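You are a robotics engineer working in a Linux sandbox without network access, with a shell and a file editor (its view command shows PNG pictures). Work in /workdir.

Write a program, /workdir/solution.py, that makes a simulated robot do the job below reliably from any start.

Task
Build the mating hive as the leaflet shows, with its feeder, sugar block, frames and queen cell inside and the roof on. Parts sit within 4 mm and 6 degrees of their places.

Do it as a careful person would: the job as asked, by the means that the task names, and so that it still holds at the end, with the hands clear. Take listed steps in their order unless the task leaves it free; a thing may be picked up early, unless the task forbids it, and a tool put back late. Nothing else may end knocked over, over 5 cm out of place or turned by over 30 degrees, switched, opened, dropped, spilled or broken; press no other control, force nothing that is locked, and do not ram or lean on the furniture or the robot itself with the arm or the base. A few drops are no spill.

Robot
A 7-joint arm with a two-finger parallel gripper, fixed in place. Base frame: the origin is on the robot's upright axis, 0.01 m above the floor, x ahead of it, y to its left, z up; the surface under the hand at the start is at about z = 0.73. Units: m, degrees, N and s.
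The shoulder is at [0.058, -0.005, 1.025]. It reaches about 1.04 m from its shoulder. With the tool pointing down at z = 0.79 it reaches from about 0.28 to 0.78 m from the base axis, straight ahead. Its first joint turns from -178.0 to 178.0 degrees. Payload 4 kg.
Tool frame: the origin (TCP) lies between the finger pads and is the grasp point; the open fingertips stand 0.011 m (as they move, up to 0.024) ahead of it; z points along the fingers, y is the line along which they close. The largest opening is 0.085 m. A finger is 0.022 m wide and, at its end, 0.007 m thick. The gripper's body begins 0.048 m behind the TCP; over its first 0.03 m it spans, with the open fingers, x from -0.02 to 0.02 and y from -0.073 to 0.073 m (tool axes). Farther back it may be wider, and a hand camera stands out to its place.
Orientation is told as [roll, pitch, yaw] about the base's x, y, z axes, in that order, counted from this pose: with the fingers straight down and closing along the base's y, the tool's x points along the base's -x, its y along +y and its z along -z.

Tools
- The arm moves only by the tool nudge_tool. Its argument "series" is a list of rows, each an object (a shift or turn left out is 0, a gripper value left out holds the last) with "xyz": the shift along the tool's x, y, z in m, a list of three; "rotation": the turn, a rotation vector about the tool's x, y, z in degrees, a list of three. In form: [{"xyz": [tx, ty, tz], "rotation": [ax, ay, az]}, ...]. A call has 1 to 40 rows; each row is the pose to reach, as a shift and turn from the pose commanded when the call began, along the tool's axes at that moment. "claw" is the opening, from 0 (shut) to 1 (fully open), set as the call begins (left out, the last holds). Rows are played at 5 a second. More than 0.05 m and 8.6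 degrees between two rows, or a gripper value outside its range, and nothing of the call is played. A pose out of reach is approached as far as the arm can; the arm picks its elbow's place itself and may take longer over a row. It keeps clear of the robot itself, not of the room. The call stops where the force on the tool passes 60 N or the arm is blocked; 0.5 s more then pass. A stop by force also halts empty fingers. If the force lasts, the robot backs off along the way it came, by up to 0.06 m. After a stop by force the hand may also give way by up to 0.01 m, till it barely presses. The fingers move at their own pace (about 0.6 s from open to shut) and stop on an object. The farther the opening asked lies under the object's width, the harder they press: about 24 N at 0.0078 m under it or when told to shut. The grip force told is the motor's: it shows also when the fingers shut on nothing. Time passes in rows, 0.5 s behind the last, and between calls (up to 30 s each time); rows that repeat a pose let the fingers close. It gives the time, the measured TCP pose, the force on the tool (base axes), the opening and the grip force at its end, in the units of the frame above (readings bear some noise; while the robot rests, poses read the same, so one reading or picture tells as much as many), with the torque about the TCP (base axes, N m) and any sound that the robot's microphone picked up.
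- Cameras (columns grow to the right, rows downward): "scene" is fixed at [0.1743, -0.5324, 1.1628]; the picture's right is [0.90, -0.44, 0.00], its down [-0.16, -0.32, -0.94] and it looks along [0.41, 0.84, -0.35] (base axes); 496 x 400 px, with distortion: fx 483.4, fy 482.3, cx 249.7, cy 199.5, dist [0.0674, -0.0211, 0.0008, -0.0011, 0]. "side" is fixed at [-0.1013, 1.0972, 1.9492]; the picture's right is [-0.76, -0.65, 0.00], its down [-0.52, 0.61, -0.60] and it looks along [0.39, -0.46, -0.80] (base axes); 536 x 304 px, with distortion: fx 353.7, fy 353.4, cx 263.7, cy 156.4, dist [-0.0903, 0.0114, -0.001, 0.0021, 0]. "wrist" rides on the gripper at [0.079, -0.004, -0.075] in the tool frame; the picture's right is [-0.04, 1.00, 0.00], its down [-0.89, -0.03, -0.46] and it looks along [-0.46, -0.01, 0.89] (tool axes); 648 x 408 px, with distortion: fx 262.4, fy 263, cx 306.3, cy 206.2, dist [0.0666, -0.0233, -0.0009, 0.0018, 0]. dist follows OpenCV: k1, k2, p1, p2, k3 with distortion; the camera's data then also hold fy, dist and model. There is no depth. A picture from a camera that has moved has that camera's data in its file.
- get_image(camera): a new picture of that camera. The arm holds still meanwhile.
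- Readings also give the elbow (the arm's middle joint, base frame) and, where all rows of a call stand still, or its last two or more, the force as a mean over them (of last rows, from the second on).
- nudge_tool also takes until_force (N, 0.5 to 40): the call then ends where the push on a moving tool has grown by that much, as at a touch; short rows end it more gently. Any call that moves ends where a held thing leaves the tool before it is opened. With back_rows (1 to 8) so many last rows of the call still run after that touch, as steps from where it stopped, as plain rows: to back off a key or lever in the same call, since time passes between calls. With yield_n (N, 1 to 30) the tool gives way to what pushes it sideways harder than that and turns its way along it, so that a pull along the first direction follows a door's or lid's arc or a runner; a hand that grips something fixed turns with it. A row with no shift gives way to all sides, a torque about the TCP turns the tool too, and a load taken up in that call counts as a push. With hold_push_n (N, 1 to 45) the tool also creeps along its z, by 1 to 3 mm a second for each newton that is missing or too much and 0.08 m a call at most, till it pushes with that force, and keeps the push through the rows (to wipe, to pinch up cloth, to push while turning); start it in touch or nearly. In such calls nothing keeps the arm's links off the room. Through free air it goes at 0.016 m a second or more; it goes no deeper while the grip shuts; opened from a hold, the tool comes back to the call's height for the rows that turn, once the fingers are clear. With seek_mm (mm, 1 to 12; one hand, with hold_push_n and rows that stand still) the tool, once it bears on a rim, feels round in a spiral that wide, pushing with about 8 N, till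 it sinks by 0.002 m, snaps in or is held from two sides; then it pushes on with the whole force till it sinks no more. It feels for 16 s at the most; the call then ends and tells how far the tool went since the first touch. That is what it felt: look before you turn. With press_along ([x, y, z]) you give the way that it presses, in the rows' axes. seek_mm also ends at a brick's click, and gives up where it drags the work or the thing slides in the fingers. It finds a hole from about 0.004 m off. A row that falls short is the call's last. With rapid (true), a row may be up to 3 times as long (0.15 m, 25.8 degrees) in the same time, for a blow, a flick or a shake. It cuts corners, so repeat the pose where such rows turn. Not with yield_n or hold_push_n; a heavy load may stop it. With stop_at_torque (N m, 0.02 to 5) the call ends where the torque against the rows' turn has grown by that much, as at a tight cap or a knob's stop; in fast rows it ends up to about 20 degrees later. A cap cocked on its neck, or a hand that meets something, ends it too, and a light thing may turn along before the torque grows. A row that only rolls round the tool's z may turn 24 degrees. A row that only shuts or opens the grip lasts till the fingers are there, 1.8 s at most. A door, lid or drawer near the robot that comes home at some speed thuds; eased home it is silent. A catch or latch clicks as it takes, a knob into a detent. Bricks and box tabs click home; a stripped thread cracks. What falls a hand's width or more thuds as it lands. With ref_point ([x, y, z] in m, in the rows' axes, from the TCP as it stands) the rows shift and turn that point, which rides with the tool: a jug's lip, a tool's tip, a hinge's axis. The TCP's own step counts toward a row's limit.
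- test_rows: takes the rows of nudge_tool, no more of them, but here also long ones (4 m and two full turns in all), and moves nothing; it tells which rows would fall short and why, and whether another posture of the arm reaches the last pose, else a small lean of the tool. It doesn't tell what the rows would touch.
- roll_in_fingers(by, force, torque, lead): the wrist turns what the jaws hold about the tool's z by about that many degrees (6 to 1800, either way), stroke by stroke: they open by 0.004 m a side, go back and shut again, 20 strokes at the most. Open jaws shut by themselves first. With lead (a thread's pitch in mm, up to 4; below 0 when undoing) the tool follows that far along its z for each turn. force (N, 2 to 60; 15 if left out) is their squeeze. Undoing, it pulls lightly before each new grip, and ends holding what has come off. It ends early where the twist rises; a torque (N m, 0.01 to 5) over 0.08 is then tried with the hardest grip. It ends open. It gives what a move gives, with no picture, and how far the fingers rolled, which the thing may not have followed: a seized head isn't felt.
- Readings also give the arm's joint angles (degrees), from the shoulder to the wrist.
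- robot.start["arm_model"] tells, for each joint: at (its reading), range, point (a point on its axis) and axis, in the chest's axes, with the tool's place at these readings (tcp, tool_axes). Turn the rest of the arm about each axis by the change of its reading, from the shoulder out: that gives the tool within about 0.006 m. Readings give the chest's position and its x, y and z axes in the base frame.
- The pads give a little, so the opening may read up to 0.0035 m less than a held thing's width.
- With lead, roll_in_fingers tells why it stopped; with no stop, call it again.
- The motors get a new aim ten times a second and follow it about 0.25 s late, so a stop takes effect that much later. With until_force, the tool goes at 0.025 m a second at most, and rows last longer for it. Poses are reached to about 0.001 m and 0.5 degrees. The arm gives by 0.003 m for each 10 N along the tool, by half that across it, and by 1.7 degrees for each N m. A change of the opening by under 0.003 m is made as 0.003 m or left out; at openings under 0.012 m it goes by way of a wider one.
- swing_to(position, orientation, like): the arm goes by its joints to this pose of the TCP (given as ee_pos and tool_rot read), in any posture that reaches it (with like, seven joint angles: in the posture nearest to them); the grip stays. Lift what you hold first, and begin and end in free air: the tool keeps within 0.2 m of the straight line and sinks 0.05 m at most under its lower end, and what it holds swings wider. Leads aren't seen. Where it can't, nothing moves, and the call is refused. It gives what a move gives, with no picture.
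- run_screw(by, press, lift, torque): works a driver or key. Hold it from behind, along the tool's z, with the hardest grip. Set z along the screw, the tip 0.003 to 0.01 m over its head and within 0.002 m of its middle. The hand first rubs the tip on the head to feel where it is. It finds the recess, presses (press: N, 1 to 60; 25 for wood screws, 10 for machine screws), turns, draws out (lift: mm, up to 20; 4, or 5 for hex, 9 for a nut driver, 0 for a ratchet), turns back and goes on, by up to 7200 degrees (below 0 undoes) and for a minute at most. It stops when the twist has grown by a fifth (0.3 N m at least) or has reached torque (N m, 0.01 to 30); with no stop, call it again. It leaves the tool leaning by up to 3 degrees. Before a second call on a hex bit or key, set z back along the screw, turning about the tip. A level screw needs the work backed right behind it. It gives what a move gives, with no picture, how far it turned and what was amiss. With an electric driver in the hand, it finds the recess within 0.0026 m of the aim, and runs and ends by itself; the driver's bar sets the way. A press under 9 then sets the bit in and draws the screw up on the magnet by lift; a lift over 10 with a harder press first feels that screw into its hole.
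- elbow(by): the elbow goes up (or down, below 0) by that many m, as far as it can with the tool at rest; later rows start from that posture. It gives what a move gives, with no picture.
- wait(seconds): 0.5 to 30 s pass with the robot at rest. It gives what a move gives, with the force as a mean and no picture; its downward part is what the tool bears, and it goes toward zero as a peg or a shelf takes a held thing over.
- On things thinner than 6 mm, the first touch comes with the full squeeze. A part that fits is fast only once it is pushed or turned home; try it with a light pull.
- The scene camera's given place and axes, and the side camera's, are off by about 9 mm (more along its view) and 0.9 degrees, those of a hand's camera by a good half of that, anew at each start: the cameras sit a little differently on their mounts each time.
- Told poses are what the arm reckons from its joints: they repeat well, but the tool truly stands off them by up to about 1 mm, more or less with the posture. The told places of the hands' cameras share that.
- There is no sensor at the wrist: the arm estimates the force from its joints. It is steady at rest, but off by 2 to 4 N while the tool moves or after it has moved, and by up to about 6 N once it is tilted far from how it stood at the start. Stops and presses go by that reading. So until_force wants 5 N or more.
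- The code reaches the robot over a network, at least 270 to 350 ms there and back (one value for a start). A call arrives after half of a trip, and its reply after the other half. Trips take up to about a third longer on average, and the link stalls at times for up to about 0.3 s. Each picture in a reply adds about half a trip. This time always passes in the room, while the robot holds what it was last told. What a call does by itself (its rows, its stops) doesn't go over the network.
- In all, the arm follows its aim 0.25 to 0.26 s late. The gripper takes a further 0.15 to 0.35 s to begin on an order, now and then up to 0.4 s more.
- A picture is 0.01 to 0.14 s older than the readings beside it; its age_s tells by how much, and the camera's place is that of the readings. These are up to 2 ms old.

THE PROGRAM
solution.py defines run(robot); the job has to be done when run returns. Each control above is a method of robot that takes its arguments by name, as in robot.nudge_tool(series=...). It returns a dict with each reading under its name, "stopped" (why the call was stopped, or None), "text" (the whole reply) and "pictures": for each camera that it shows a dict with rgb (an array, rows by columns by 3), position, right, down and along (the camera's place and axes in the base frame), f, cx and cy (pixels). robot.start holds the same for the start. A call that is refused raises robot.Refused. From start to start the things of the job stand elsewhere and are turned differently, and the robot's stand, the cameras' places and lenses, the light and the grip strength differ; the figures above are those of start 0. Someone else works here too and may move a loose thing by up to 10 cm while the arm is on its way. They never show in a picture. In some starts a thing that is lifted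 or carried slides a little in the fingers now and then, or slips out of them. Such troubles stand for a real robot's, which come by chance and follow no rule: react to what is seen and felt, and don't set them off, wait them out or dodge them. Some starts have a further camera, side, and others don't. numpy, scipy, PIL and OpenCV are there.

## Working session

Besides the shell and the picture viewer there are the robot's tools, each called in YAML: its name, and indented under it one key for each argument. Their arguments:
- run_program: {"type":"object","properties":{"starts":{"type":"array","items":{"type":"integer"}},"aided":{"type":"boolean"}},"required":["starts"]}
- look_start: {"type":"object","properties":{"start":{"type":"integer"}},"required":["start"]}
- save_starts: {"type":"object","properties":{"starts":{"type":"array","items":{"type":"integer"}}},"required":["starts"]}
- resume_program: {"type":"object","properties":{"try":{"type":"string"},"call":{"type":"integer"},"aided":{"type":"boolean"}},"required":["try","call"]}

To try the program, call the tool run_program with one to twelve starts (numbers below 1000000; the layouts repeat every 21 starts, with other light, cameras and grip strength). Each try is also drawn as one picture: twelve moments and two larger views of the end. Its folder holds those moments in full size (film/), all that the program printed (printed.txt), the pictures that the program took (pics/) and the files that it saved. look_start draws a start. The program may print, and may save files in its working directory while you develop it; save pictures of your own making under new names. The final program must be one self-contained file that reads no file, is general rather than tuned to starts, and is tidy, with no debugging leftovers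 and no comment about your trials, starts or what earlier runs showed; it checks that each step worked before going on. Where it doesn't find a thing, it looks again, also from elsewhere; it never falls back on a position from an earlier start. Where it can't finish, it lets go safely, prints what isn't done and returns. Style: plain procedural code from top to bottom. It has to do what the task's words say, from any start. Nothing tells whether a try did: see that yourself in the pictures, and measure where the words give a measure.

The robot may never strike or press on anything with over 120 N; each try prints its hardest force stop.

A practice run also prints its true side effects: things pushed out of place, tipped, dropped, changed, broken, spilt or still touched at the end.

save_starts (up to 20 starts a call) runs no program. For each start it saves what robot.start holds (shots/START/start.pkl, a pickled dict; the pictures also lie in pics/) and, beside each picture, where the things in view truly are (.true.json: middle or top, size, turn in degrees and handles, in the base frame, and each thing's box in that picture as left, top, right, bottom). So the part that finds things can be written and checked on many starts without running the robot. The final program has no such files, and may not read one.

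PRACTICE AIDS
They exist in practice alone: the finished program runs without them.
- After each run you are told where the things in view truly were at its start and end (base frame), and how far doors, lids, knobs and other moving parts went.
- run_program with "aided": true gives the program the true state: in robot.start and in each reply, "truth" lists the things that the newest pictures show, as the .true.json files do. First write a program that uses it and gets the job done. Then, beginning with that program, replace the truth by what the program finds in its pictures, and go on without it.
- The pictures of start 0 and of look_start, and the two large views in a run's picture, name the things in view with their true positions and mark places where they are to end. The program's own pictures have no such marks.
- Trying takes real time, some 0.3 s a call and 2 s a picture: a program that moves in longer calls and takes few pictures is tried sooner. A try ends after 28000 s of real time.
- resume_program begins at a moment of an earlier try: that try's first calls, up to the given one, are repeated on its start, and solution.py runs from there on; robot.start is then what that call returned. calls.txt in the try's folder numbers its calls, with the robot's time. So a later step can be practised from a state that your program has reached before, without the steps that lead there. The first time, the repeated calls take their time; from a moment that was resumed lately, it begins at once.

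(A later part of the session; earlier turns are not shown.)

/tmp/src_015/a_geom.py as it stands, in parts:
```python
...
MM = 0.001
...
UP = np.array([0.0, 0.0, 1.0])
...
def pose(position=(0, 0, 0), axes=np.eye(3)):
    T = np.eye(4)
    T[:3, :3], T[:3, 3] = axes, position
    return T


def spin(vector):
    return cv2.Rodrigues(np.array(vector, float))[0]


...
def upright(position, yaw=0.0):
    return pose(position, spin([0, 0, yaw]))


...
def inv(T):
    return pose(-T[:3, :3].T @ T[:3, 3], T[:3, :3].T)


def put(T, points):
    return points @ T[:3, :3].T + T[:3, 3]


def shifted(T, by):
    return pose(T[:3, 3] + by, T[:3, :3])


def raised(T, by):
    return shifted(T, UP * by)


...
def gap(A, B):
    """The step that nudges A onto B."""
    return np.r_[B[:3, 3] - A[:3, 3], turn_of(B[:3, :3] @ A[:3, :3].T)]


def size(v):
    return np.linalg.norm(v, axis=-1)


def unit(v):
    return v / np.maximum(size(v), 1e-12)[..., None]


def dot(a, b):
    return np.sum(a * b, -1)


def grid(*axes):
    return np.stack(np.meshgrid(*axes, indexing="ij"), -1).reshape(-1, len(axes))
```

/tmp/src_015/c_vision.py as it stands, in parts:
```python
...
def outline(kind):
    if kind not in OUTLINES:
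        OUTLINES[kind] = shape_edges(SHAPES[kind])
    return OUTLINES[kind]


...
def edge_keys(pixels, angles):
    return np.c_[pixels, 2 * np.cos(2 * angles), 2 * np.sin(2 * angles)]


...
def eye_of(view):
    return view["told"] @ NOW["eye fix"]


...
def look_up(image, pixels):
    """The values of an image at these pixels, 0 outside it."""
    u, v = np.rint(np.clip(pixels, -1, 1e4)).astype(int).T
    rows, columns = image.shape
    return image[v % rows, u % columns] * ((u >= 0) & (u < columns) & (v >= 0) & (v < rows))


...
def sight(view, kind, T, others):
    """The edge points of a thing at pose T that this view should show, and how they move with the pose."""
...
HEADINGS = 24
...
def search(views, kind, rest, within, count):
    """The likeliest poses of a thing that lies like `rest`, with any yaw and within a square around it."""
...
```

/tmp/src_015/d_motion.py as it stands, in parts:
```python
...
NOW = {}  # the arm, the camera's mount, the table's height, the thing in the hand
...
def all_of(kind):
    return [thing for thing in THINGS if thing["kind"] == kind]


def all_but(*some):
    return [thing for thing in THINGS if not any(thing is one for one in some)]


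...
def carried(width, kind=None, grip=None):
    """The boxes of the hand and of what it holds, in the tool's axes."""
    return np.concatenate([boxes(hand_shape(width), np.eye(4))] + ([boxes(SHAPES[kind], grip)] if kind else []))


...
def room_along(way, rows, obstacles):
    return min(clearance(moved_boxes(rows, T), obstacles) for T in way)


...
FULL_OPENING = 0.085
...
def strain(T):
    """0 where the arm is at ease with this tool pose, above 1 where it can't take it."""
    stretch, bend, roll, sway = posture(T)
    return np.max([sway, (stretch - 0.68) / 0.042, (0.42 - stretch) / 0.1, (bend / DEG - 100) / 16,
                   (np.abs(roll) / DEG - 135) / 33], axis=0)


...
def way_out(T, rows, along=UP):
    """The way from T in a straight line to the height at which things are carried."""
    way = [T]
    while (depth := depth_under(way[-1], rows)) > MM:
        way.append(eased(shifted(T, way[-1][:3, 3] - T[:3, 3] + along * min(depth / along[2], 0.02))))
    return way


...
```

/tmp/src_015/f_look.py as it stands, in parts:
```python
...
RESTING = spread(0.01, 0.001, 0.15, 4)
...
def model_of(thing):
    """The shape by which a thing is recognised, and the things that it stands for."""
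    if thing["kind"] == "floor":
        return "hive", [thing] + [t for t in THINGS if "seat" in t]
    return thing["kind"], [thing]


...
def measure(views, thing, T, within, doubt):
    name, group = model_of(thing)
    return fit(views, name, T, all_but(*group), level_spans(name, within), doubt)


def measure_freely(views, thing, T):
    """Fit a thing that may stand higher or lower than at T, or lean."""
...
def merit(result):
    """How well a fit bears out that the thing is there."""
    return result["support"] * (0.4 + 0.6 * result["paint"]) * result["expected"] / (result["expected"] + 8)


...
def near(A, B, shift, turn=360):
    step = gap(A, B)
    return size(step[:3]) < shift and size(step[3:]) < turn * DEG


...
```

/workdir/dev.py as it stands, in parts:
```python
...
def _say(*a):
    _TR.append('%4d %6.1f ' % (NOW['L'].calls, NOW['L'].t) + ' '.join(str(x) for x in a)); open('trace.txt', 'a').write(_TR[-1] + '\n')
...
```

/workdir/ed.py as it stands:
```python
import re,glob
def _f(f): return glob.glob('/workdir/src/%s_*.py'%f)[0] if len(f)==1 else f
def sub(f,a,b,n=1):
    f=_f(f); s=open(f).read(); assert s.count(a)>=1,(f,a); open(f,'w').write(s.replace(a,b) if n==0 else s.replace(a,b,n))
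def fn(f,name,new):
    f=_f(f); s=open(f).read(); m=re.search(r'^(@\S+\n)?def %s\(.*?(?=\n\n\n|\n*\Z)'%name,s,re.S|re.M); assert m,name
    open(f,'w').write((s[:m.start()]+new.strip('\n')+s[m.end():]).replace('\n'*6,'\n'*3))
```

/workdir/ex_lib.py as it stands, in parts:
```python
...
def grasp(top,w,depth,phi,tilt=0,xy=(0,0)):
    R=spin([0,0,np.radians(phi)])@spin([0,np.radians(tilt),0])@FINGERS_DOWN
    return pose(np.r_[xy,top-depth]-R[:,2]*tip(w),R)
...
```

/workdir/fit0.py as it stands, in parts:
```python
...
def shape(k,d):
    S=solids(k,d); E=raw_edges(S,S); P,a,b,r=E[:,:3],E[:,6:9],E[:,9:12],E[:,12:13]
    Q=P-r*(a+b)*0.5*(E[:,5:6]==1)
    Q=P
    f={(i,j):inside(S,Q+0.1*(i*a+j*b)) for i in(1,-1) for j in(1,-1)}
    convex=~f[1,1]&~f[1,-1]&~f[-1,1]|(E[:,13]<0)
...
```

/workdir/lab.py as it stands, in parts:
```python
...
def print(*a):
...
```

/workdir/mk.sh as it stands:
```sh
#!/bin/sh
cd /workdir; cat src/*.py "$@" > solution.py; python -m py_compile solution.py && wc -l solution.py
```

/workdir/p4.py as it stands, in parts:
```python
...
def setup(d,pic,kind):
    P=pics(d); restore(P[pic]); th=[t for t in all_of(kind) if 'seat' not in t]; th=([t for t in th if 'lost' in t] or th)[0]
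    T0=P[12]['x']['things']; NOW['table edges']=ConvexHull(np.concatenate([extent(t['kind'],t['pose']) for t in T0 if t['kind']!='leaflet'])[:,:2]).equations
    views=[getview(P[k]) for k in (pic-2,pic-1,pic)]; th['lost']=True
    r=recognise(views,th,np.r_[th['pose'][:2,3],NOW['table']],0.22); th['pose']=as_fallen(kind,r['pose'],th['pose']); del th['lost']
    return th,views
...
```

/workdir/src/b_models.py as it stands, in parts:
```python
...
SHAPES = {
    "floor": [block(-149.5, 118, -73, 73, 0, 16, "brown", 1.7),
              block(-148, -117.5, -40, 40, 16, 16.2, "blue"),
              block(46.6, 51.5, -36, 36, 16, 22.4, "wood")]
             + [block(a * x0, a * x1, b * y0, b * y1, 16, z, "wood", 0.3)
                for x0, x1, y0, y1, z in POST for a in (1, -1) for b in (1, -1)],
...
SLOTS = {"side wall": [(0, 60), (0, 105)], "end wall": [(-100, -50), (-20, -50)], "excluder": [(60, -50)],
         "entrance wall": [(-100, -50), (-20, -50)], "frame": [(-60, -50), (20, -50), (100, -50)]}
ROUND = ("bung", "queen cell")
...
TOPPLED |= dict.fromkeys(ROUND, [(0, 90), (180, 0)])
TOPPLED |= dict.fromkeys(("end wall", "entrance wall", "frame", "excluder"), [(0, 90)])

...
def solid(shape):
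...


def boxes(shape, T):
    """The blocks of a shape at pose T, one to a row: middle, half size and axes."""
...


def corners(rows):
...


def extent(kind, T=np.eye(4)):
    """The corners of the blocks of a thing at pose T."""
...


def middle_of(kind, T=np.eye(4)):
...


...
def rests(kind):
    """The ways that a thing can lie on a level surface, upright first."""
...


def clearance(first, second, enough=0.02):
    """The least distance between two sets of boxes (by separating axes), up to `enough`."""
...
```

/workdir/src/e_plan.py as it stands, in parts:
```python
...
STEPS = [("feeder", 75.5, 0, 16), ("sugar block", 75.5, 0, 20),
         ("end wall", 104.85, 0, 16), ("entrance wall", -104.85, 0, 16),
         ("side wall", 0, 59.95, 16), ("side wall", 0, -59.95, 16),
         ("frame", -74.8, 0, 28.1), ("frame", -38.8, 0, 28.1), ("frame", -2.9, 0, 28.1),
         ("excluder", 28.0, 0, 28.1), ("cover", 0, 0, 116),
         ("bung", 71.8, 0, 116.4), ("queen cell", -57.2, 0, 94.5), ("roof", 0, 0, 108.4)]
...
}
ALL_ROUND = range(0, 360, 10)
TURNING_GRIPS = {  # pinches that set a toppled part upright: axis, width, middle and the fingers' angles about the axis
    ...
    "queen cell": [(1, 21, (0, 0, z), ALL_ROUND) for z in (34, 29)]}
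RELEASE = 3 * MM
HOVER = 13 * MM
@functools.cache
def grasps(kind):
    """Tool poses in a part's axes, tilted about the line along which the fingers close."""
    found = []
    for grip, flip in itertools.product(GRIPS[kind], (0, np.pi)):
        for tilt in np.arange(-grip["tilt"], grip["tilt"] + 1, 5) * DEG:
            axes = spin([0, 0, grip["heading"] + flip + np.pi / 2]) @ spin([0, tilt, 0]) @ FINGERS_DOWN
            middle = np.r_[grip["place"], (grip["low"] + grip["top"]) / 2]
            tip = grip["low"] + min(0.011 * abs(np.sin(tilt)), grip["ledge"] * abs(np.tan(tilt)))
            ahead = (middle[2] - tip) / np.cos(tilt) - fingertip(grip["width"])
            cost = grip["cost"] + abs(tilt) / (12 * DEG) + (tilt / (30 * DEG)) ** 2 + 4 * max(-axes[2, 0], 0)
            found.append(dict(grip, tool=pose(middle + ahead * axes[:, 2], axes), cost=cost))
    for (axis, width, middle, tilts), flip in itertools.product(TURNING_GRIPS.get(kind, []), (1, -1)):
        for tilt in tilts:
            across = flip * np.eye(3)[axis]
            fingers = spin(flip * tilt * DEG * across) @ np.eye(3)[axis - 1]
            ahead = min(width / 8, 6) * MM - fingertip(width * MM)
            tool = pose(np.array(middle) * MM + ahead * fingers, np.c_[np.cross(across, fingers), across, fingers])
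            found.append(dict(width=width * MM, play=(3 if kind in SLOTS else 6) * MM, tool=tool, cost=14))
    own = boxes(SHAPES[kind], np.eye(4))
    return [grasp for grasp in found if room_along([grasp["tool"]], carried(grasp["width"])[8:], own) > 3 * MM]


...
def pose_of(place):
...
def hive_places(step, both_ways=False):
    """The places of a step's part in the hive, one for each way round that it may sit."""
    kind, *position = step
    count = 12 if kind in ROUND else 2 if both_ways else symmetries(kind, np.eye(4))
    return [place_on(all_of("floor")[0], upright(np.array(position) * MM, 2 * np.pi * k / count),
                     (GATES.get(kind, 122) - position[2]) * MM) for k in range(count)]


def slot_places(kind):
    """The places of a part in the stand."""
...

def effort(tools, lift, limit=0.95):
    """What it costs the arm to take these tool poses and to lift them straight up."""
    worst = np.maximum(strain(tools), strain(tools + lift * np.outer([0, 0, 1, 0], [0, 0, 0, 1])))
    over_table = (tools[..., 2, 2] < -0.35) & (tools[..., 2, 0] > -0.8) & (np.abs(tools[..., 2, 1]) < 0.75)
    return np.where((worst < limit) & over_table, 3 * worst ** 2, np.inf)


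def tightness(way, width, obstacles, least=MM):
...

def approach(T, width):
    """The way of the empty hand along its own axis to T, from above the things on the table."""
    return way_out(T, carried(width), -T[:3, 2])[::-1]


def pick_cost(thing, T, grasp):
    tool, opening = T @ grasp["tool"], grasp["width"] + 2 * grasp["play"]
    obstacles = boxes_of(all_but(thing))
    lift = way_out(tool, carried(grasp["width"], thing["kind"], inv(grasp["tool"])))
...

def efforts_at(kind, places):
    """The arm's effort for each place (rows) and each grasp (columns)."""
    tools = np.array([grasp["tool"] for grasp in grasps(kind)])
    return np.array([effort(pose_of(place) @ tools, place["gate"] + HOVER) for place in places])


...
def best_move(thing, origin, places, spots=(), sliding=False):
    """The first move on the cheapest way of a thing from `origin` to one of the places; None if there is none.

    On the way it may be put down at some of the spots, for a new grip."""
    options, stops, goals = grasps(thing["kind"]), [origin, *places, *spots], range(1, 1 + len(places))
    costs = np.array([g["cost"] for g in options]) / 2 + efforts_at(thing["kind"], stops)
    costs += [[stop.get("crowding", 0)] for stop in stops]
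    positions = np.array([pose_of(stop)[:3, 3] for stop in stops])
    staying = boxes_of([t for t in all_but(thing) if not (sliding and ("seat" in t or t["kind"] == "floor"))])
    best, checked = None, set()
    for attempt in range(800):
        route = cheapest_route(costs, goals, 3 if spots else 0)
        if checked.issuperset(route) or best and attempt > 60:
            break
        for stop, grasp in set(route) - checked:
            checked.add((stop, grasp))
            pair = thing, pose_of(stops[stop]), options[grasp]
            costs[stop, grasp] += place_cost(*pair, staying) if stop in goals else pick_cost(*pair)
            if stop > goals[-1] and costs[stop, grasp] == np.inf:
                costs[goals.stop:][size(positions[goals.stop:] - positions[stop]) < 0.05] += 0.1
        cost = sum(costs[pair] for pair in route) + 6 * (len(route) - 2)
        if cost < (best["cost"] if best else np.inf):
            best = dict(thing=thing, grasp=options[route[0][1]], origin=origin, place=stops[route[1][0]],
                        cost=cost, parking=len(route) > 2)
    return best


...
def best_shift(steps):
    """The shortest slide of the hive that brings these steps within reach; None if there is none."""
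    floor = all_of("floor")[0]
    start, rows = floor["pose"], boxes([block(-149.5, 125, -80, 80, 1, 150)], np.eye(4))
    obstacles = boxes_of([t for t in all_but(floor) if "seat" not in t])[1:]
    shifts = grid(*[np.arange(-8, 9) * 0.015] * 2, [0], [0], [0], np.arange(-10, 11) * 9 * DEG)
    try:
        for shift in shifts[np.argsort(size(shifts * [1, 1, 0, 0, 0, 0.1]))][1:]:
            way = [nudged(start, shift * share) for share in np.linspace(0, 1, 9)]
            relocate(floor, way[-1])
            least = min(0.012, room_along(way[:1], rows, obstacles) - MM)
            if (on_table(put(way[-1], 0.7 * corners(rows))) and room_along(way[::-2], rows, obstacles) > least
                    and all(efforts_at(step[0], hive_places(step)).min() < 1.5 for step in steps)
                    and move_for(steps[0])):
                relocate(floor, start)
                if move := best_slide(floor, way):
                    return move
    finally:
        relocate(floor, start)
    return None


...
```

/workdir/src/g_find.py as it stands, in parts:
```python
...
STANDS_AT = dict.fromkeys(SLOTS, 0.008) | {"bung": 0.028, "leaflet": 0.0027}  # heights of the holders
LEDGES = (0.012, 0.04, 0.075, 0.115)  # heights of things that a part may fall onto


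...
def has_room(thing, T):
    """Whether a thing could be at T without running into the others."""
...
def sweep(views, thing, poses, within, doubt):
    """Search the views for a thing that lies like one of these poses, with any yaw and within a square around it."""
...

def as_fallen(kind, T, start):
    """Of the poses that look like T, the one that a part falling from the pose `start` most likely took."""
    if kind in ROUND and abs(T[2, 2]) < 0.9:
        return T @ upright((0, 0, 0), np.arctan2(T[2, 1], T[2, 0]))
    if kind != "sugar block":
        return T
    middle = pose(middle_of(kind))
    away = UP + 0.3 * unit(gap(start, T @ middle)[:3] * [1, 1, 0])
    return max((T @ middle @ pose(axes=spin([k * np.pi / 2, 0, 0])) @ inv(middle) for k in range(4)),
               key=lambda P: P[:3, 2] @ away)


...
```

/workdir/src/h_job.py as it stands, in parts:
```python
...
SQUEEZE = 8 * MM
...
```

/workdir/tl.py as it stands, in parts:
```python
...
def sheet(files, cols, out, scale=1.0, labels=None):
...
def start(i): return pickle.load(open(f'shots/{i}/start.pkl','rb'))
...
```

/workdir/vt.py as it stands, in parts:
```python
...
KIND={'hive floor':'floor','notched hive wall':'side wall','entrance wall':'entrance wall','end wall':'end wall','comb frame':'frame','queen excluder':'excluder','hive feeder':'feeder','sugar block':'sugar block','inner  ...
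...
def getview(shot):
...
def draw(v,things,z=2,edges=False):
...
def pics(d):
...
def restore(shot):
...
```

View /workdir/v/a.png

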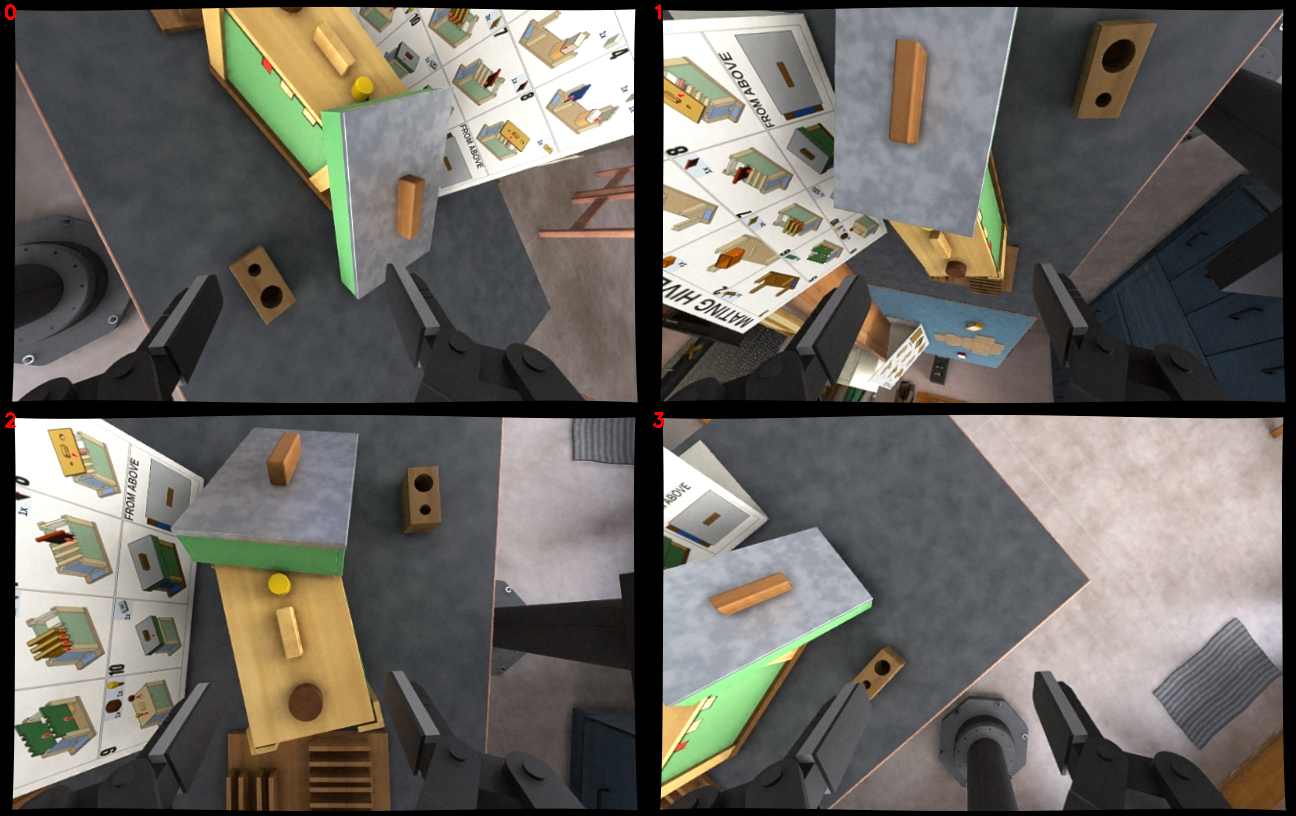

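```bash
cd /workdir && cp -r src /tmp/src_017 && cat >> src/c_vision.py <<'E'


def border_maps(view, colour, blur):
    """For each heading in the picture, how clearly a border of this colour faces that way near each pixel."""
    maps = np.zeros((HEADINGS, *view["valid"].shape), np.float32)
    for angles in (view["angles"], view["angles"] + np.pi):
        ours = look_up(view["colours"][colour], view["pixels"] - 1.8 * np.c_[np.cos(angles), np.sin(angles)])
        u, v = np.rint(view["pixels"][ours]).astype(int).T
        apart = angles[ours] - np.arange(HEADINGS)[:, None] * 2 * np.pi / HEADINGS
        maps[:, v, u] += np.exp((np.cos(apart) - 1) / (0.02 + 0.003 * blur))
    maps = np.array([cv2.GaussianBlur(m, (0, 0), blur) for m in maps]) * np.float32(2.5 * blur)
    return (np.minimum(maps, 0.8) / (1 + 4 * maps.mean(0)) * view["valid"])


def agreement(view, maps, edges, places, axes):
    """For many poses at once, how well these edge points lie on the borders in a view's maps."""
    eye = eye_of(view)
    toward = ((eye[:3, 3] - places)[:, None] @ axes).astype(np.float32) - edges["point"]
    camera = (view["lens"] @ eye[:3, :3].T @ axes).astype(np.float32)
    u, v, depth = (camera @ -toward.swapaxes(1, 2)).swapaxes(0, 1)
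    u, v = u / np.maximum(depth, 0.01), v / np.maximum(depth, 0.01)
    du, dv, deeper = (camera @ np.cross(edges["a"], edges["b"]).T).swapaxes(0, 1)
    a, b = (np.einsum("ijk,jk->ij", toward, edges[face]) for face in "ab")
    heading = np.arctan2(dv - v * deeper, du - u * deeper) / (2 * np.pi) + np.where(a > b, 0.25, 0.75)
    cells = [np.clip(x + 0.5, 0, limit - 1).astype(int) for x, limit in zip((v, u), maps.shape[2:])]
    hits = maps[edges["layer"], np.rint(heading * HEADINGS).astype(int) % HEADINGS, *cells]
    return (hits * (np.maximum(a, b) > 0)).mean(1)


def search_leaning(views, kind, middle, within, count=300000):
    """The likeliest poses of a thing that lies at any angle around a point of the table.

    Of many random poses, fewer and fewer are bettered by smaller and smaller random steps."""
    random, edges, ends = np.random.default_rng(), outline(kind), extent(kind) - middle_of(kind)
    index = np.flatnonzero((edges["colour"] != "") & ~edges["inner"])
    index = index[np.linspace(0, len(index) - 1, 64).astype(int)]
    colours, layer = np.unique(edges["colour"][index], return_inverse=True)
    edges = dict({name: edges[name][index].astype(np.float32) for name in ("point", "a", "b")}, layer=layer)
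    edges["point"] -= middle_of(kind)
    axes = Rotation.random(count, random).as_matrix()
    places = middle + np.c_[random.normal(0, within / 2.5, (count, 2)), 0.13 * random.random(count) ** 4 - (axes[:, 2] @ ends.T).min(1)]
    for blur, rounds, keep in ((12, 0, 6000), (12, 15, 1500), (6, 40, 300), (3, 100, 40), (1.5, 150, 40)):
        maps = [np.array([border_maps(view, colour, blur) for colour in colours]) for view in views]

        def scores(places, axes):
            return np.concatenate([sum(agreement(*pair, edges, places[k:k + 2000], axes[k:k + 2000]) for pair in zip(views, maps))
                                   for k in range(0, len(places), 2000)])

        best = scores(places, axes)
        for _ in range(rounds):
            steps = random.normal(0, blur * MM, (len(best), 6)) * random.random((len(best), 1))
            new_axes = Rotation.from_rotvec(steps[:, 3:] * 1.5 / size(ends).max()).as_matrix() @ axes
            new_places = places + steps[:, :3]
            new_places[:, 2] = np.maximum(new_places[:, 2], middle[2] - 0.002 - (new_axes[:, 2] @ ends.T).min(1))
            new = scores(new_places, new_axes)
            better = new > best
            places[better], axes[better], best[better] = new_places[better], new_axes[better], new[better]
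        order = np.argsort(-best)[:keep]
        places, axes = places[order], axes[order]
    return [pose(*pair) @ pose(-middle_of(kind)) for pair in zip(places, axes)]
E
cat > ln.py <<'E'
exec(open('vt.py').read())
trace=lambda *a:None
INV={v:k for k,v in KIND.items()}
def cases(pat):
    out=[]
    for d in sorted(glob.glob(pat)):
        if not os.path.exists(d+'/log.pkl'): continue
        last=None
        for l in open(d+'/trace.txt'):
            m=re.search(r'SOUGHT ([a-z ]+) \d.*true (.*) pic (\d+)',l)
            if m:
                tl_=[int(b) for a,b in re.findall(r'array\(\[(.*?)\]\), (\d+)',m[2]) if size(np.array(eval('['+a+']')))<300]
                key=(m[1],tuple(tl_))
                if any(4<t%90<86 for t in tl_) and key!=last and (d,key) not in [(o[0],o[3]) for o in out]: out.append((d,int(m[3]),m[1],key))
                last=key
    return out
def test(d,pic,kind):
    P=pics(d); restore(P[pic]); th=[t for t in all_of(kind) if 'seat' not in t]; th=([t for t in th if 'lost' in t] or th)[0]
    views=[getview(P[k]) for k in (pic-2,pic-1,pic)]; t0=time.time()
    G=search_leaning(views,kind,np.r_[th['pose'][:2,3],NOW['table']],0.22); t1=time.time()-t0
    tr=[t for v in views for t in v['truth'] if t['name']==INV[kind] and t['tilt']>3]
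    D=[]
    for T in G:
        if not any(size(middle_of(kind,T)-middle_of(kind,U))<0.008 and size(gap(T,U)[3:])<0.3 for U in D): D.append(T)
    R=sorted([measure_freely(views,th,T) for T in D[:8]],key=merit,reverse=True)
    print(d[5:],pic,kind,'true tilt',tr and tr[0]['tilt'],'%.0fs'%t1,'hits',sum(size(middle_of(kind,T)-tr[0]['centre'])<0.012 for T in G) if tr else '',
      *['| %.2f t%.0f e%.0f'%(merit(r),np.degrees(np.arccos(r['pose'][2,2])),1e3*size(middle_of(kind,r['pose'])-tr[0]['centre']) if tr else -1) for r in R[:4]],flush=True)
    return views,R
if __name__=='__main__':
    C=[('runs/017_start82',133,'roof')]+[c[:3] for c in cases('runs/01[4567]*')]
    for c in C[int(sys.argv[1])::2]: test(*c)
E
(timeout 560 python ln.py 1 > /tmp/b.txt 2>&1 &); timeout 560 python ln.py 0; cat /tmp/b.txt
```

```text
017_start82 133 roof true tilt 32 10s hits 39 | 0.83 t32 e0 | 0.83 t32 e0 | 0.77 t148 e24
016_start67 71 side wall true tilt 80 8s hits 40 | 0.88 t81 e1 | 0.88 t81 e1 | 0.59 t81 e1 | 0.55 t100 e1
016_start67 154 roof true tilt 6 10s hits 40 | 0.90 t6 e1 | 0.90 t6 e1
016_start70 69 side wall true tilt 9 8s hits 40 | 0.86 t9 e1 | 0.61 t171 e1 | 0.60 t171 e1
016_start71 201 side wall true tilt 6 8s hits 39 | 0.75 t6 e1 | 0.74 t6 e1 | 0.53 t174 e1 | 0.42 t8 e5
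016_start72 62 cover true tilt 10 8s hits 40 | 0.86 t10 e2
016_start73 165 side wall true tilt 77 8s hits 40 | 0.82 t78 e1
014_start54 99 frame true tilt 20 9s hits 2 | 0.73 t0 e65 | 0.73 t22 e3 | 0.34 t97 e31 | 0.34 t95 e31
016_start67 80 cover true tilt 10 8s hits 31 | 0.94 t169 e16 | 0.93 t11 e1 | 0.75 t11 e1
016_start69 68 side wall true tilt 115 8s hits 40 | 0.86 t115 e1
016_start70 108 queen cell true tilt 77 7s hits 29 | 0.59 t75 e1 | 0.58 t76 e1 | 0.58 t75 e1 | 0.57 t76 e1
016_start72 39 side wall true tilt 85 8s hits 40 | 0.84 t85 e2
016_start72 100 queen cell true tilt 77 8s hits 32 | 0.59 t74 e2 | 0.59 t74 e2 | 0.59 t74 e2 | 0.59 t73 e2
016_start73 210 queen cell true tilt 77 8s hits 7 | 0.51 t87 e156 | 0.43 t67 e146 | 0.38 t67 e144 | 0.36 t67 e144
```

```bash
cd /workdir && python - <<'E'
from ed import *
fn('c','border_maps','''
def unexplained(view, others):
    """A view without the edges that belong to these things."""
    keys = [edge_keys(s["pixels"], s["angle"]) for s in (sight(view, o["kind"], o["pose"], []) for o in others)]
    keep = cKDTree(np.concatenate(keys)).query(edge_keys(view["pixels"], view["angles"]))[0] > 2
    return dict(view, pixels=view["pixels"][keep], angles=view["angles"][keep])


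def border_maps(view, colour, blur):
    """Maps of a picture, one for each heading: how clearly a border of this colour faces that way."""
    maps = np.zeros((HEADINGS, *view["valid"].shape), np.float32)
    for angles in (view["angles"], view["angles"] + np.pi):
        ours = look_up(view["colours"][colour], view["pixels"] - 1.8 * np.c_[np.cos(angles), np.sin(angles)])
        u, v = np.rint(view["pixels"][ours]).astype(int).T
        apart = angles[ours] - np.arange(HEADINGS)[:, None] * 2 * np.pi / HEADINGS
        maps[:, v, u] += np.exp((np.cos(apart) - 1) / (0.02 + 0.003 * blur))
    maps = np.array([cv2.GaussianBlur(m, (0, 0), blur) for m in maps]) * np.float32(2.5 * blur)
    return np.minimum(maps, 0.8) / (1 + 4 * maps.mean(0)) * view["valid"]
''')
fn('c','agreement','''
def agreement(views, maps, edges, places, axes):
    """For many poses at once, how well these edge points lie on the borders in the views' maps."""
    total = 0
    for view, layers in zip(views, maps):
        toward = ((eye_of(view)[:3, 3] - places)[:, None] @ axes).astype(np.float32) - edges["point"]
        camera = (view["lens"] @ eye_of(view)[:3, :3].T @ axes).astype(np.float32)
        u, v, depth = (camera @ -toward.swapaxes(1, 2)).swapaxes(0, 1)
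        u, v = u / np.maximum(depth, 0.01), v / np.maximum(depth, 0.01)
        du, dv, deeper = (camera @ np.cross(edges["a"], edges["b"]).T).swapaxes(0, 1)
        a, b = (np.einsum("ijk,jk->ij", toward, edges[face]) for face in "ab")
        heading = np.arctan2(dv - v * deeper, du - u * deeper) / (2 * np.pi) + np.where(a > b, 0.25, 0.75)
        v, u = (np.clip(x + 0.5, 0, limit - 1).astype(int) for x, limit in zip((v, u), layers.shape[2:]))
        hits = layers[edges["layer"], np.rint(heading * HEADINGS).astype(int) % HEADINGS, v, u]
        total = total + (hits * (np.maximum(a, b) > 0)).mean(1)
    return total
''')
fn('c','search_leaning','''
def search_leaning(views, kind, spot, within):
    """The likeliest poses of a thing that lies at any angle around a spot on the table.

    Of many random poses, fewer and fewer are bettered by smaller and smaller random steps."""
    random, edges, middle = np.random.default_rng(), outline(kind), middle_of(kind)
    index = np.flatnonzero((edges["colour"] != "") & ~edges["inner"])
    index, ends = index[np.linspace(0, len(index) - 1, 64).astype(int)], extent(kind) - middle
    colours, layer = np.unique(edges["colour"][index], return_inverse=True)
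    edges = dict({name: edges[name][index].astype(np.float32) for name in ("point", "a", "b")}, layer=layer)
    edges["point"] -= middle
    axes = Rotation.random(300000).as_matrix()
    heights = 0.13 * random.random(len(axes)) ** 4 - (axes[:, 2] @ ends.T).min(1)
    places = spot + np.c_[random.normal(0, within / 2.5, (len(axes), 2)), heights]
    for blur, rounds, keep in ((12, 0, 6000), (12, 15, 1500), (6, 40, 300), (3, 100, 40), (1.5, 150, 40)):
        maps = [np.array([border_maps(view, colour, blur) for colour in colours]) for view in views]
        best = np.concatenate([agreement(views, maps, edges, places[k:k + 2000], axes[k:k + 2000])
                               for k in range(0, len(axes), 2000)])
        for _ in range(rounds):
            steps = random.normal(0, blur * MM, (len(axes), 6)) * random.random((len(axes), 1))
            turned = Rotation.from_rotvec(steps[:, 3:] * 1.5 / size(ends).max()).as_matrix() @ axes
            moved = places + steps[:, :3]
            moved[:, 2] = np.maximum(moved[:, 2], spot[2] - 2 * MM - (turned[:, 2] @ ends.T).min(1))
            score = agreement(views, maps, edges, moved, turned)
            better = score > best
            places[better], axes[better], best[better] = moved[better], turned[better], score[better]
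        order = np.argsort(-best)[:keep]
        places, axes = places[order], axes[order]
    return [pose(*pair) @ pose(-middle) for pair in zip(places, axes)]
''')
sub('g','''LEDGES = (0.012, 0.04, 0.075, 0.115)  # heights of things that a part may fall onto
''','')
fn('g','recognise','''
def turned_over(kind, T):
    """T, and T turned in each way that leaves the thing's box much as it is."""
    middle, count = pose(middle_of(kind)), 4 if kind == "sugar block" else 2
    return [T @ middle @ pose(axes=spin([k * 2 * np.pi / count, 0, 0]) @ spin([0, 0, yaw])) @ inv(middle)
            for k in range(count) for yaw in (0, np.pi)]


def leaning_fits(views, thing, guesses, middle, within):
    """Fits of a part that may lean on something: near these guesses, or anywhere around a point of the table."""
    known = [t for t in all_but(thing, NOW["held"]) if "lost" not in t]
    found = []
    for T in search_leaning([unexplained(view, known) for view in views], thing["kind"], middle, within):
        if len(found) < 6 and not any(near(T, other, 0.008, 20) for other in found) and has_room(thing, T):
            found.append(T)
    results = sorted((measure_freely(views, thing, T) for T in guesses + found), key=merit, reverse=True)
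    results += [measure_freely(views, thing, T) for r in results[:1] for T in turned_over(thing["kind"], r["pose"])]
    return [dict(result, leaning=True) for result in results if has_room(thing, result["pose"])]


def recognise(views, thing, middle, within):
    """The best fit of a thing around a point of the table, however it lies; None if the views don't show it."""
    kind = thing["kind"]
    lying = [shifted(rest, middle) for rest in rests(kind)]
    places = slot_places(kind) + [p for step in STEPS if step[0] == kind for p in hive_places(step)[:1]]
    twins = [t["pose"] for t in all_but(thing) if t["kind"] == kind]
    results = [measure(views, thing, T, 0.006, RESTING) for T in [pose_of(p) for p in places] + [thing.get("pose")]
               if T is not None and not any(near(T, twin, 0.018) for twin in twins)]
    for poses in ([raised(lying[0], STANDS_AT.get(kind, 0))], lying[kind not in STANDS_AT:]):
        results = sorted(results + sweep(views, thing, poses, within, RESTING), key=merit, reverse=True)
        if results and merit(results[0]) > 0.62:
            break
    fallen = "lost" in thing and bool(places)
    if fallen:
        results += leaning_fits(views, thing, [r["pose"] for r in results[:3]], middle, within)
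    trace("guesses", thing, results)
    return max(filter(convincing, results), default=None,
               key=lambda r: (merit(r) - 0.08 * ("leaning" in r)) * r["expected"] ** (0.2 * fallen))
''')
fn('g','as_fallen','''
def as_fallen(kind, T, start):
    """Of the poses that look like T, the one that a part falling from the pose `start` most likely took."""
    if kind in ROUND and abs(T[2, 2]) < 0.9:
        return T @ upright((0, 0, 0), np.arctan2(T[2, 1], T[2, 0]))
    if len(SHAPES[kind]) > 1:
        return T
    away = UP + 0.3 * unit((middle_of(kind, T) - start[:3, 3]) * [1, 1, 0])
    return max(turned_over(kind, T)[::2], key=lambda P: P[:3, 2] @ away)
''')
# planning
sub('b','''("end wall", "entrance wall", "frame", "excluder"), [(0, 90)])''','''("end wall", "entrance wall", "frame", "excluder"), [(0, 90), (0, -90)])''')
s=open('src/e_plan.py').read()
a=s.index('ALL_ROUND = '); b=s.index('RELEASE = ')
s=s[:a]+'''
# Pinches that set a toppled part upright: axis, width, middle and the fingers' angles about the axis.
ALL_ROUND = range(0, 360, 10)
WALL_FACES = [(0, 9.2, (0, y, z), ALL_ROUND[::2]) for y, z in grid([-40, 0, 40], [10, 50, 90]) if (y, z) != (0, 50)]
LUGS = [(2, 9.7, (3 * face, 66 * end, 82.7), face * (90 + end * np.arange(0, 46, 15)))
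        for face, end in grid([1, -1], [1, -1])]
TURNING_GRIPS = {
    "feeder": [(0, 47.2, (0, 0, 29), ALL_ROUND)] + [(2, 58, (0, y, 29), ALL_ROUND) for y in (35, -35)],
    "sugar block": [(axis, width, (0, 0, 36), ALL_ROUND) for axis, width in enumerate((37, 72, 72))],
    "end wall": WALL_FACES,
    "entrance wall": WALL_FACES,
    "side wall": [(0, 50.4, (-3.9, side * y, z), side * np.array(tilts)) for side in (1, -1)
                  for y, z, tilts in ((9.2, 95.7, (130, 140, 150)), (3, 102.5, (90,)))]
                 + [(1, 9.4, (x, 0, z), ALL_ROUND[::2]) for x, z in grid([-80, 0, 80], [14, 78])],
    "frame": LUGS + [(0, width, (0, end * y, z), ALL_ROUND[::2]) for end in (1, -1)
                     for width, y, z in ((18.2, 50, 78), (12.6, 47, 15))],
    "excluder": LUGS + [(0, width, (0, end * y, z), ALL_ROUND[::2]) for end in (1, -1)
                        for width, y, z in ((12.4, 50, 78), (4.4, 42, 15))],
    "bung": [(1, 33.8, (0, 0, z), ALL_ROUND) for z in (13, 7)],
    "queen cell": [(1, 21, (0, 0, z), ALL_ROUND) for z in (34, 29)],
}
'''+s[b:]
open('src/e_plan.py','w').write(s)
sub('e','def grasps(kind):','def grasps(kind, toppled=False):')
sub('e','''    for (axis, width, middle, tilts), flip in itertools.product(TURNING_GRIPS.get(kind, []), (1, -1)):''','''    pinches = TURNING_GRIPS.get(kind, []) if toppled or kind not in SLOTS else []
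    for (axis, width, middle, tilts), flip in itertools.product(pinches, (1, -1)):''')
sub('e','''            found.append(dict(grip, tool=pose(middle + ahead * axes[:, 2], axes), cost=cost))''','''            if axes[2, 0] > -0.8:
                found.append(dict(grip, tool=pose(middle + ahead * axes[:, 2], axes), cost=cost))''')
fn('e','effort','''
def effort(tools, lift, limit=0.95):
    """What it costs the arm to take these tool poses and to lift them straight up."""
    worst = np.maximum(strain(tools), strain(tools + lift * np.outer([0, 0, 1, 0], [0, 0, 0, 1])))
    level = np.maximum(tools[..., 2, 2] + 0.35, 0)
    return np.where((worst < limit) & (level < 0.5), 3 * worst ** 2 + 80 * level, np.inf)
''')
fn('e','approach','''
def approach(T, width):
    """The way of the empty hand from above the things on the table to T, at last along its own axis."""
    back = -T[:3, 2]
    if back[2] > 0.35:
        return way_out(T, carried(width), back)[::-1]
    return way_out(shifted(T, 0.06 * back), carried(width))[::-1] + [shifted(T, 0.03 * back), T]
''')
fn('e','efforts_at','''
def efforts_at(options, places):
    """The arm's effort for each place (rows) and each of these grasps (columns); none if the table is in the way."""
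    tools = np.array([grasp["tool"] for grasp in options])
    hands = np.array([grasp["corners"] for grasp in options])
    return np.array([np.where((hands @ pose_of(place)[2, :3]).min(1) + pose_of(place)[2, 3] > NOW["table"],
                              effort(pose_of(place) @ tools, place["gate"] + HOVER), np.inf) for place in places])
''')
sub('e','''    return [grasp for grasp in found if room_along([grasp["tool"]], carried(grasp["width"])[8:], own) > 3 * MM]''','''    return [dict(grasp, corners=put(grasp["tool"], corners(carried(grasp["width"])))) for grasp in found
            if room_along([grasp["tool"]], carried(grasp["width"])[8:], own) > 3 * MM]''')
sub('e','''    options, stops, goals = grasps(thing["kind"]), [origin, *places, *spots], range(1, 1 + len(places))
    costs = np.array([g["cost"] for g in options]) / 2 + efforts_at(thing["kind"], stops)''','''    stops, goals = [origin, *places, *spots], range(1, 1 + len(places))
    options = grasps(thing["kind"], thing["pose"][2, 2] < 0.98)
    costs = np.array([g["cost"] for g in options]) / 2 + efforts_at(options, stops)''')
sub('e','efforts_at(step[0], hive_places(step))','efforts_at(grasps(step[0]), hive_places(step))')
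E
cat > p6.py <<'E'
import sys; A=sys.argv[1:]; __name__='x'
exec(open('p1.py').read())
for k in SLOTS:
    own=boxes(SHAPES[k],np.eye(4)); G=grasps(k,True)
    print(k,len(grasps(k)),len(G),'finger clashes',sum(room_along([g['tool']],carried(g['width']+0.001)[:8],own)<0 for g in G),sum(room_along([g['tool']],carried(g['width']+0.001)[:8],own)<0 for g in grasps(k)))
E
python p6.py; sed -i 's/efforts_at(th\[.kind.\],/efforts_at(grasps(th["kind"],True),/; s/zip(grasps(th\[.kind.\]),E)/zip(grasps(th["kind"],True),E)/' p4.py; python p1.py 0 5 7 8 11
```

```text
side wall 72 182 finger clashes 0 0
end wall 46 202 finger clashes 0 0
excluder 46 170 finger clashes 0 0
entrance wall 46 202 finger clashes 0 0
frame 46 162 finger clashes 0 0
0 L cove 2/0* 3s
5 L suga 22/45 Pt 2/10 | side 8/20* | side 9/30* | cove 15/0 Pt 1/10 | roof 8/45* 3s
7 L side 39/30* Pf 18/0 Pf 6/15* | side 8/35 | roof 2/10* 1s
8 L feed 9/10 | side 7/15* | side 8/25* 3s
11 L entr 1/5* PSLIDE by floor [-15.   0.  36.] 11/40 | side 10/5* | side 0/0 PSLIDE by side wall [-60. -75. -27.] 10/15* | roof 7/40* 14s
```

```bash
cd /workdir && python - <<'E'
from vt import *
out=[]
for d in ('runs/017_start75','runs/017_start80','runs/017_start77'):
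    P=pics(d); best=[]
    for k in range(12,len(P)):
        x=P[k]['x']; t=[t for t in x['things'] if t['kind']=='entrance wall']
        if not t: continue
        T=t[0]['pose']; c=put(T,np.array([0,0,.05])); e=np.array(P[k]['position']); w=unit(e-c)
        if dot(-w,np.array(P[k]['along']))>0.85 and ('seat' not in t[0] or dot(w,-x['things'][0]['pose'][:3,0])>0) and ('seat' in t[0] or t[0]['held']): best.append((abs(dot(w,T[:3,0]))/size(e-c),k))
    k=max(best)[1]; v=restore(P[k]); out.append(draw(v,all_of('entrance wall'),1))
tl.sheet(out,2,'v/a.png')
E
```

```text
(no output)
```

View /workdir/v/a.png

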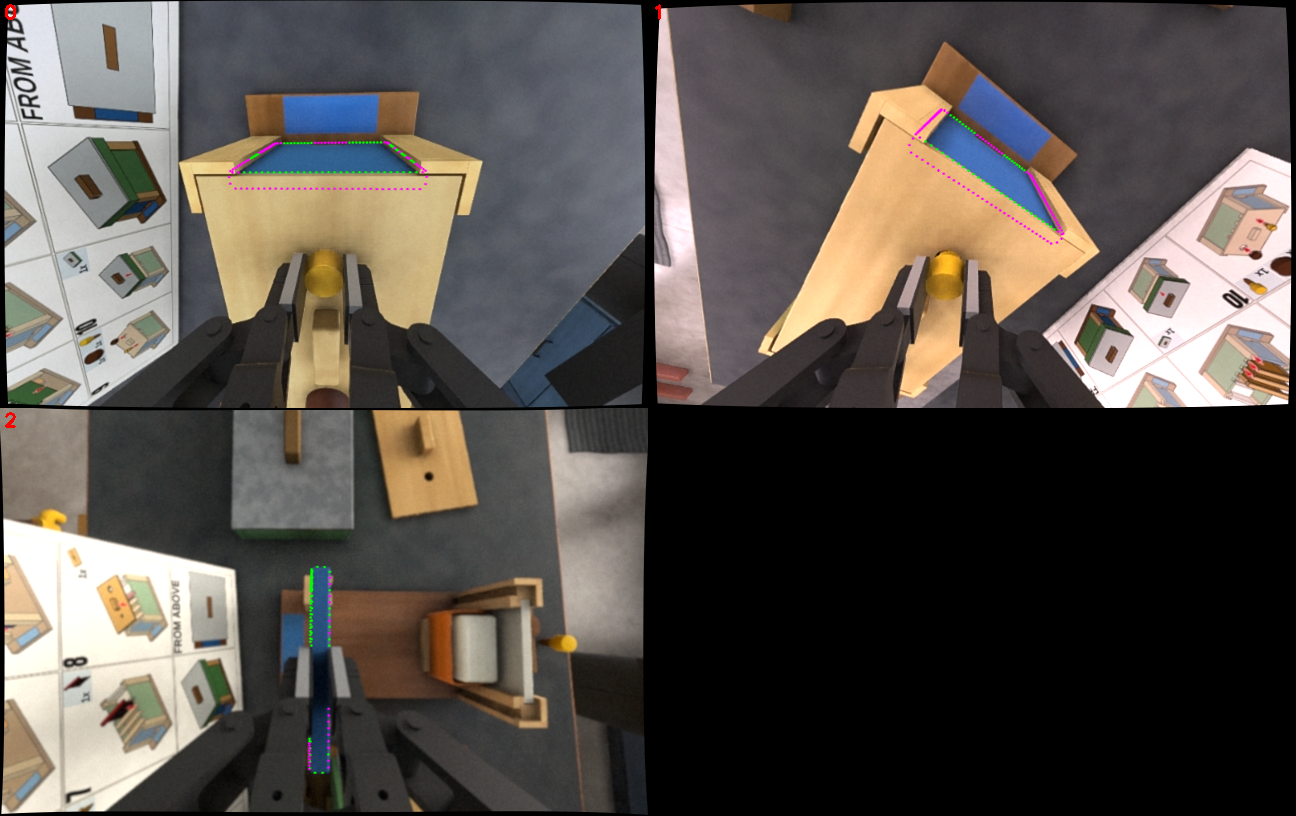

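```bash
cd /workdir && python - <<'E'
from ed import *
sub('g','''4 if kind == "sugar block" else 2''','''4 if len(solid(SHAPES[kind])) == 1 else 2''')
sub('g','''key=lambda P: P[:3, 2] @ away)''','''key=lambda P: P[:3, 2] @ away + 0.6 * abs(P[:3, 1] @ start[:3, 1]))''')
E
cat > lab.py <<'E'


# practice only: opens the fingers in mid-air to exercise the recovery
_LAB = dict(left=None, armed=False)
_play, _do_step, _shift = play, do_step, best_shift
def play(robot, poses, **options):
    held = NOW['held']
    if held and not options and _LAB['armed']:
        if _LAB['left'] is None: _LAB['left'] = _LAB['rng'].uniform(0.2, 0.42)
        P = np.array([NOW['aim']] + list(poses))[:, :3, 3]; d = np.cumsum(size(np.diff(P, axis=0)))
        if d[-1] > _LAB['left']:
            k = int(np.searchsorted(d, _LAB['left'])); _LAB.update(left=None, armed=False); w = held['width']
            if k > 1: _play(robot, poses[:k - 1])
            NOW['held'] = None
            _play(robot, poses[max(k - 1, 0):k + 2], claw=min(1, (w + 0.012) / FULL_OPENING))
            _play(robot, [NOW['aim']], claw=max(0, (w - SQUEEZE) / FULL_OPENING))
            NOW['held'] = held; held['pose'] = NOW['tool'] @ held['grip']; NOW['stopped'] = 'LAB DROP'
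            return False
        _LAB['left'] -= d[-1]
    return _play(robot, poses, **options)
def best_shift(steps): return _shift(steps) if _LAB['armed'] or steps[0][0] == 'side wall' and not _LAB['walls'] else None
def do_step(robot, steps):
    kind = steps[0][0]
    if 'rng' not in _LAB:
        _LAB['rng'] = np.random.default_rng(int(abs(robot.start['pictures']['wrist']['cx']) * 1000)); _LAB['walls'] = _LAB['rng'].random() < 0.45
    if kind not in (('end wall', 'entrance wall', 'side wall') if _LAB['walls'] else ('end wall', 'entrance wall', 'side wall', 'frame', 'excluder', 'cover')) or NOW['L'].t > 1100: return
    _LAB.update(left=None, armed=_LAB['walls'] or 'wall' not in kind)
    try: _do_step(robot, steps)
    except Trouble as e: print('LAB FAILED', e)
def print(*a):
    _say('PRINT', *a)
E
./mk.sh dev.py lab.py; cat > ln2.py <<'E'
__name__='x'; exec(open('ln.py').read())
C=[('runs/017_start82',133,'roof'),('runs/014_start54',99,'frame'),('runs/016_start67',80,'cover'),('runs/016_start67',71,'side wall'),('runs/016_start70',108,'queen cell'),('runs/016_start71',201,'side wall')]
for d in glob.glob('runs/017*'):
    for l in open(d+'/trace.txt'):
        m=re.search(r'SOUGHT ([a-z ]+) \d.* pic (\d+)',l)
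        if m: C.append((d,int(m[2]),m[1]))
for d,pic,kind in C[int(sys.argv[1])::2]:
    P=pics(d); restore(P[pic]); th=[t for t in all_of(kind) if 'lost' in t][0]
    views=[getview(P[k]) for k in (pic-2,pic-1,pic)]; t0=time.time()
    r=recognise(views,th,np.r_[th['pose'][:2,3],NOW['table']],0.22); T=as_fallen(kind,r['pose'],th['pose'])
    tr=min([t for v in views for t in v['truth'] if t['name']==INV[kind]],key=lambda t:size(middle_of(kind,T)-t['centre']),default=None)
    print(d[5:],kind,'%.0fs %.2f'%(time.time()-t0,merit(r)),'leaning' in r,'t%.0f'%np.degrees(np.arccos(min(1,T[2,2]))),tr and (tr['tilt'],round(1e3*size(middle_of(kind,T)-tr['centre']))),flush=True)
E
(timeout 560 python ln2.py 1 > /tmp/b.txt 2>&1 &); timeout 560 python ln2.py 0; sleep 15; cat /tmp/b.txt
```

```text
1978 solution.py
014_start54 frame 16s 0.66 True t15 (20, 4)Traceback (most recent call last):
  File "/workdir/ln2.py", line 10, in <module>
    r=recognise(views,th,np.r_[th['pose'][:2,3],NOW['table']],0.22); T=as_fallen(kind,r['pose'],th['pose'])
                                                                                      ~^^^^^^^^
TypeError: 'NoneType' object is not subscriptable
```

```bash
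cd /workdir && pkill -f ln2.py; python - <<'E'
from ed import *
fn('g','has_room','''
def has_room(thing, T):
    """Whether a thing could be at T without running into the others; the roof is hollow below."""
    rows, overlap = boxes(SHAPES[thing["kind"]], T), 0.04 if thing["kind"] == "roof" else 0.012
    return all(clearance(rows, boxes(SHAPES[t["kind"]], t["pose"])) > -(0.002 if t["kind"] == thing["kind"] else overlap)
               for t in all_but(*model_of(thing)[1], NOW["held"]) if "lost" not in t)
''')
E
echo
```

```text
(no output)
```

```bash
cd /workdir && grep -c hollow src/g_find.py; (timeout 560 python ln2.py 1 > /tmp/b.txt 2>&1 &); timeout 560 python ln2.py 0; sleep 15; cat /tmp/b.txt
```

```text
1
017_start82 roof 15s 0.83 True t32 (32, 0)
016_start67 cover 13s 0.93 True t11 (10, 1)
016_start70 queen cell 11s 0.59 True t74 (77, 1)
017_start86 sugar block 13s 0.95 False t0 (0, 0)
017_start78 side wall 14s 0.90 False t0 (0, 0)
017_start77 feeder 16s 0.87 False t90 (90, 1)
014_start54 frame 16s 0.66 True t15 (20, 4)
016_start67 side wall 15s 0.88 True t81 (80, 1)
016_start71 side wall 14s 0.68 False t0 (6, 3)
017_start78 entrance wall 13s 0.92 False t0 (0, 0)
017_start77 feeder 14s 0.89 False t90 (90, 1)
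```

```bash
cd /workdir && sed -i 's/merit(r) - 0.08 \* ("leaning" in r)/merit(r) - 0.045 * ("leaning" in r)/' src/g_find.py && ./mk.sh dev.py lab.py
```

```text
1978 solution.py
```

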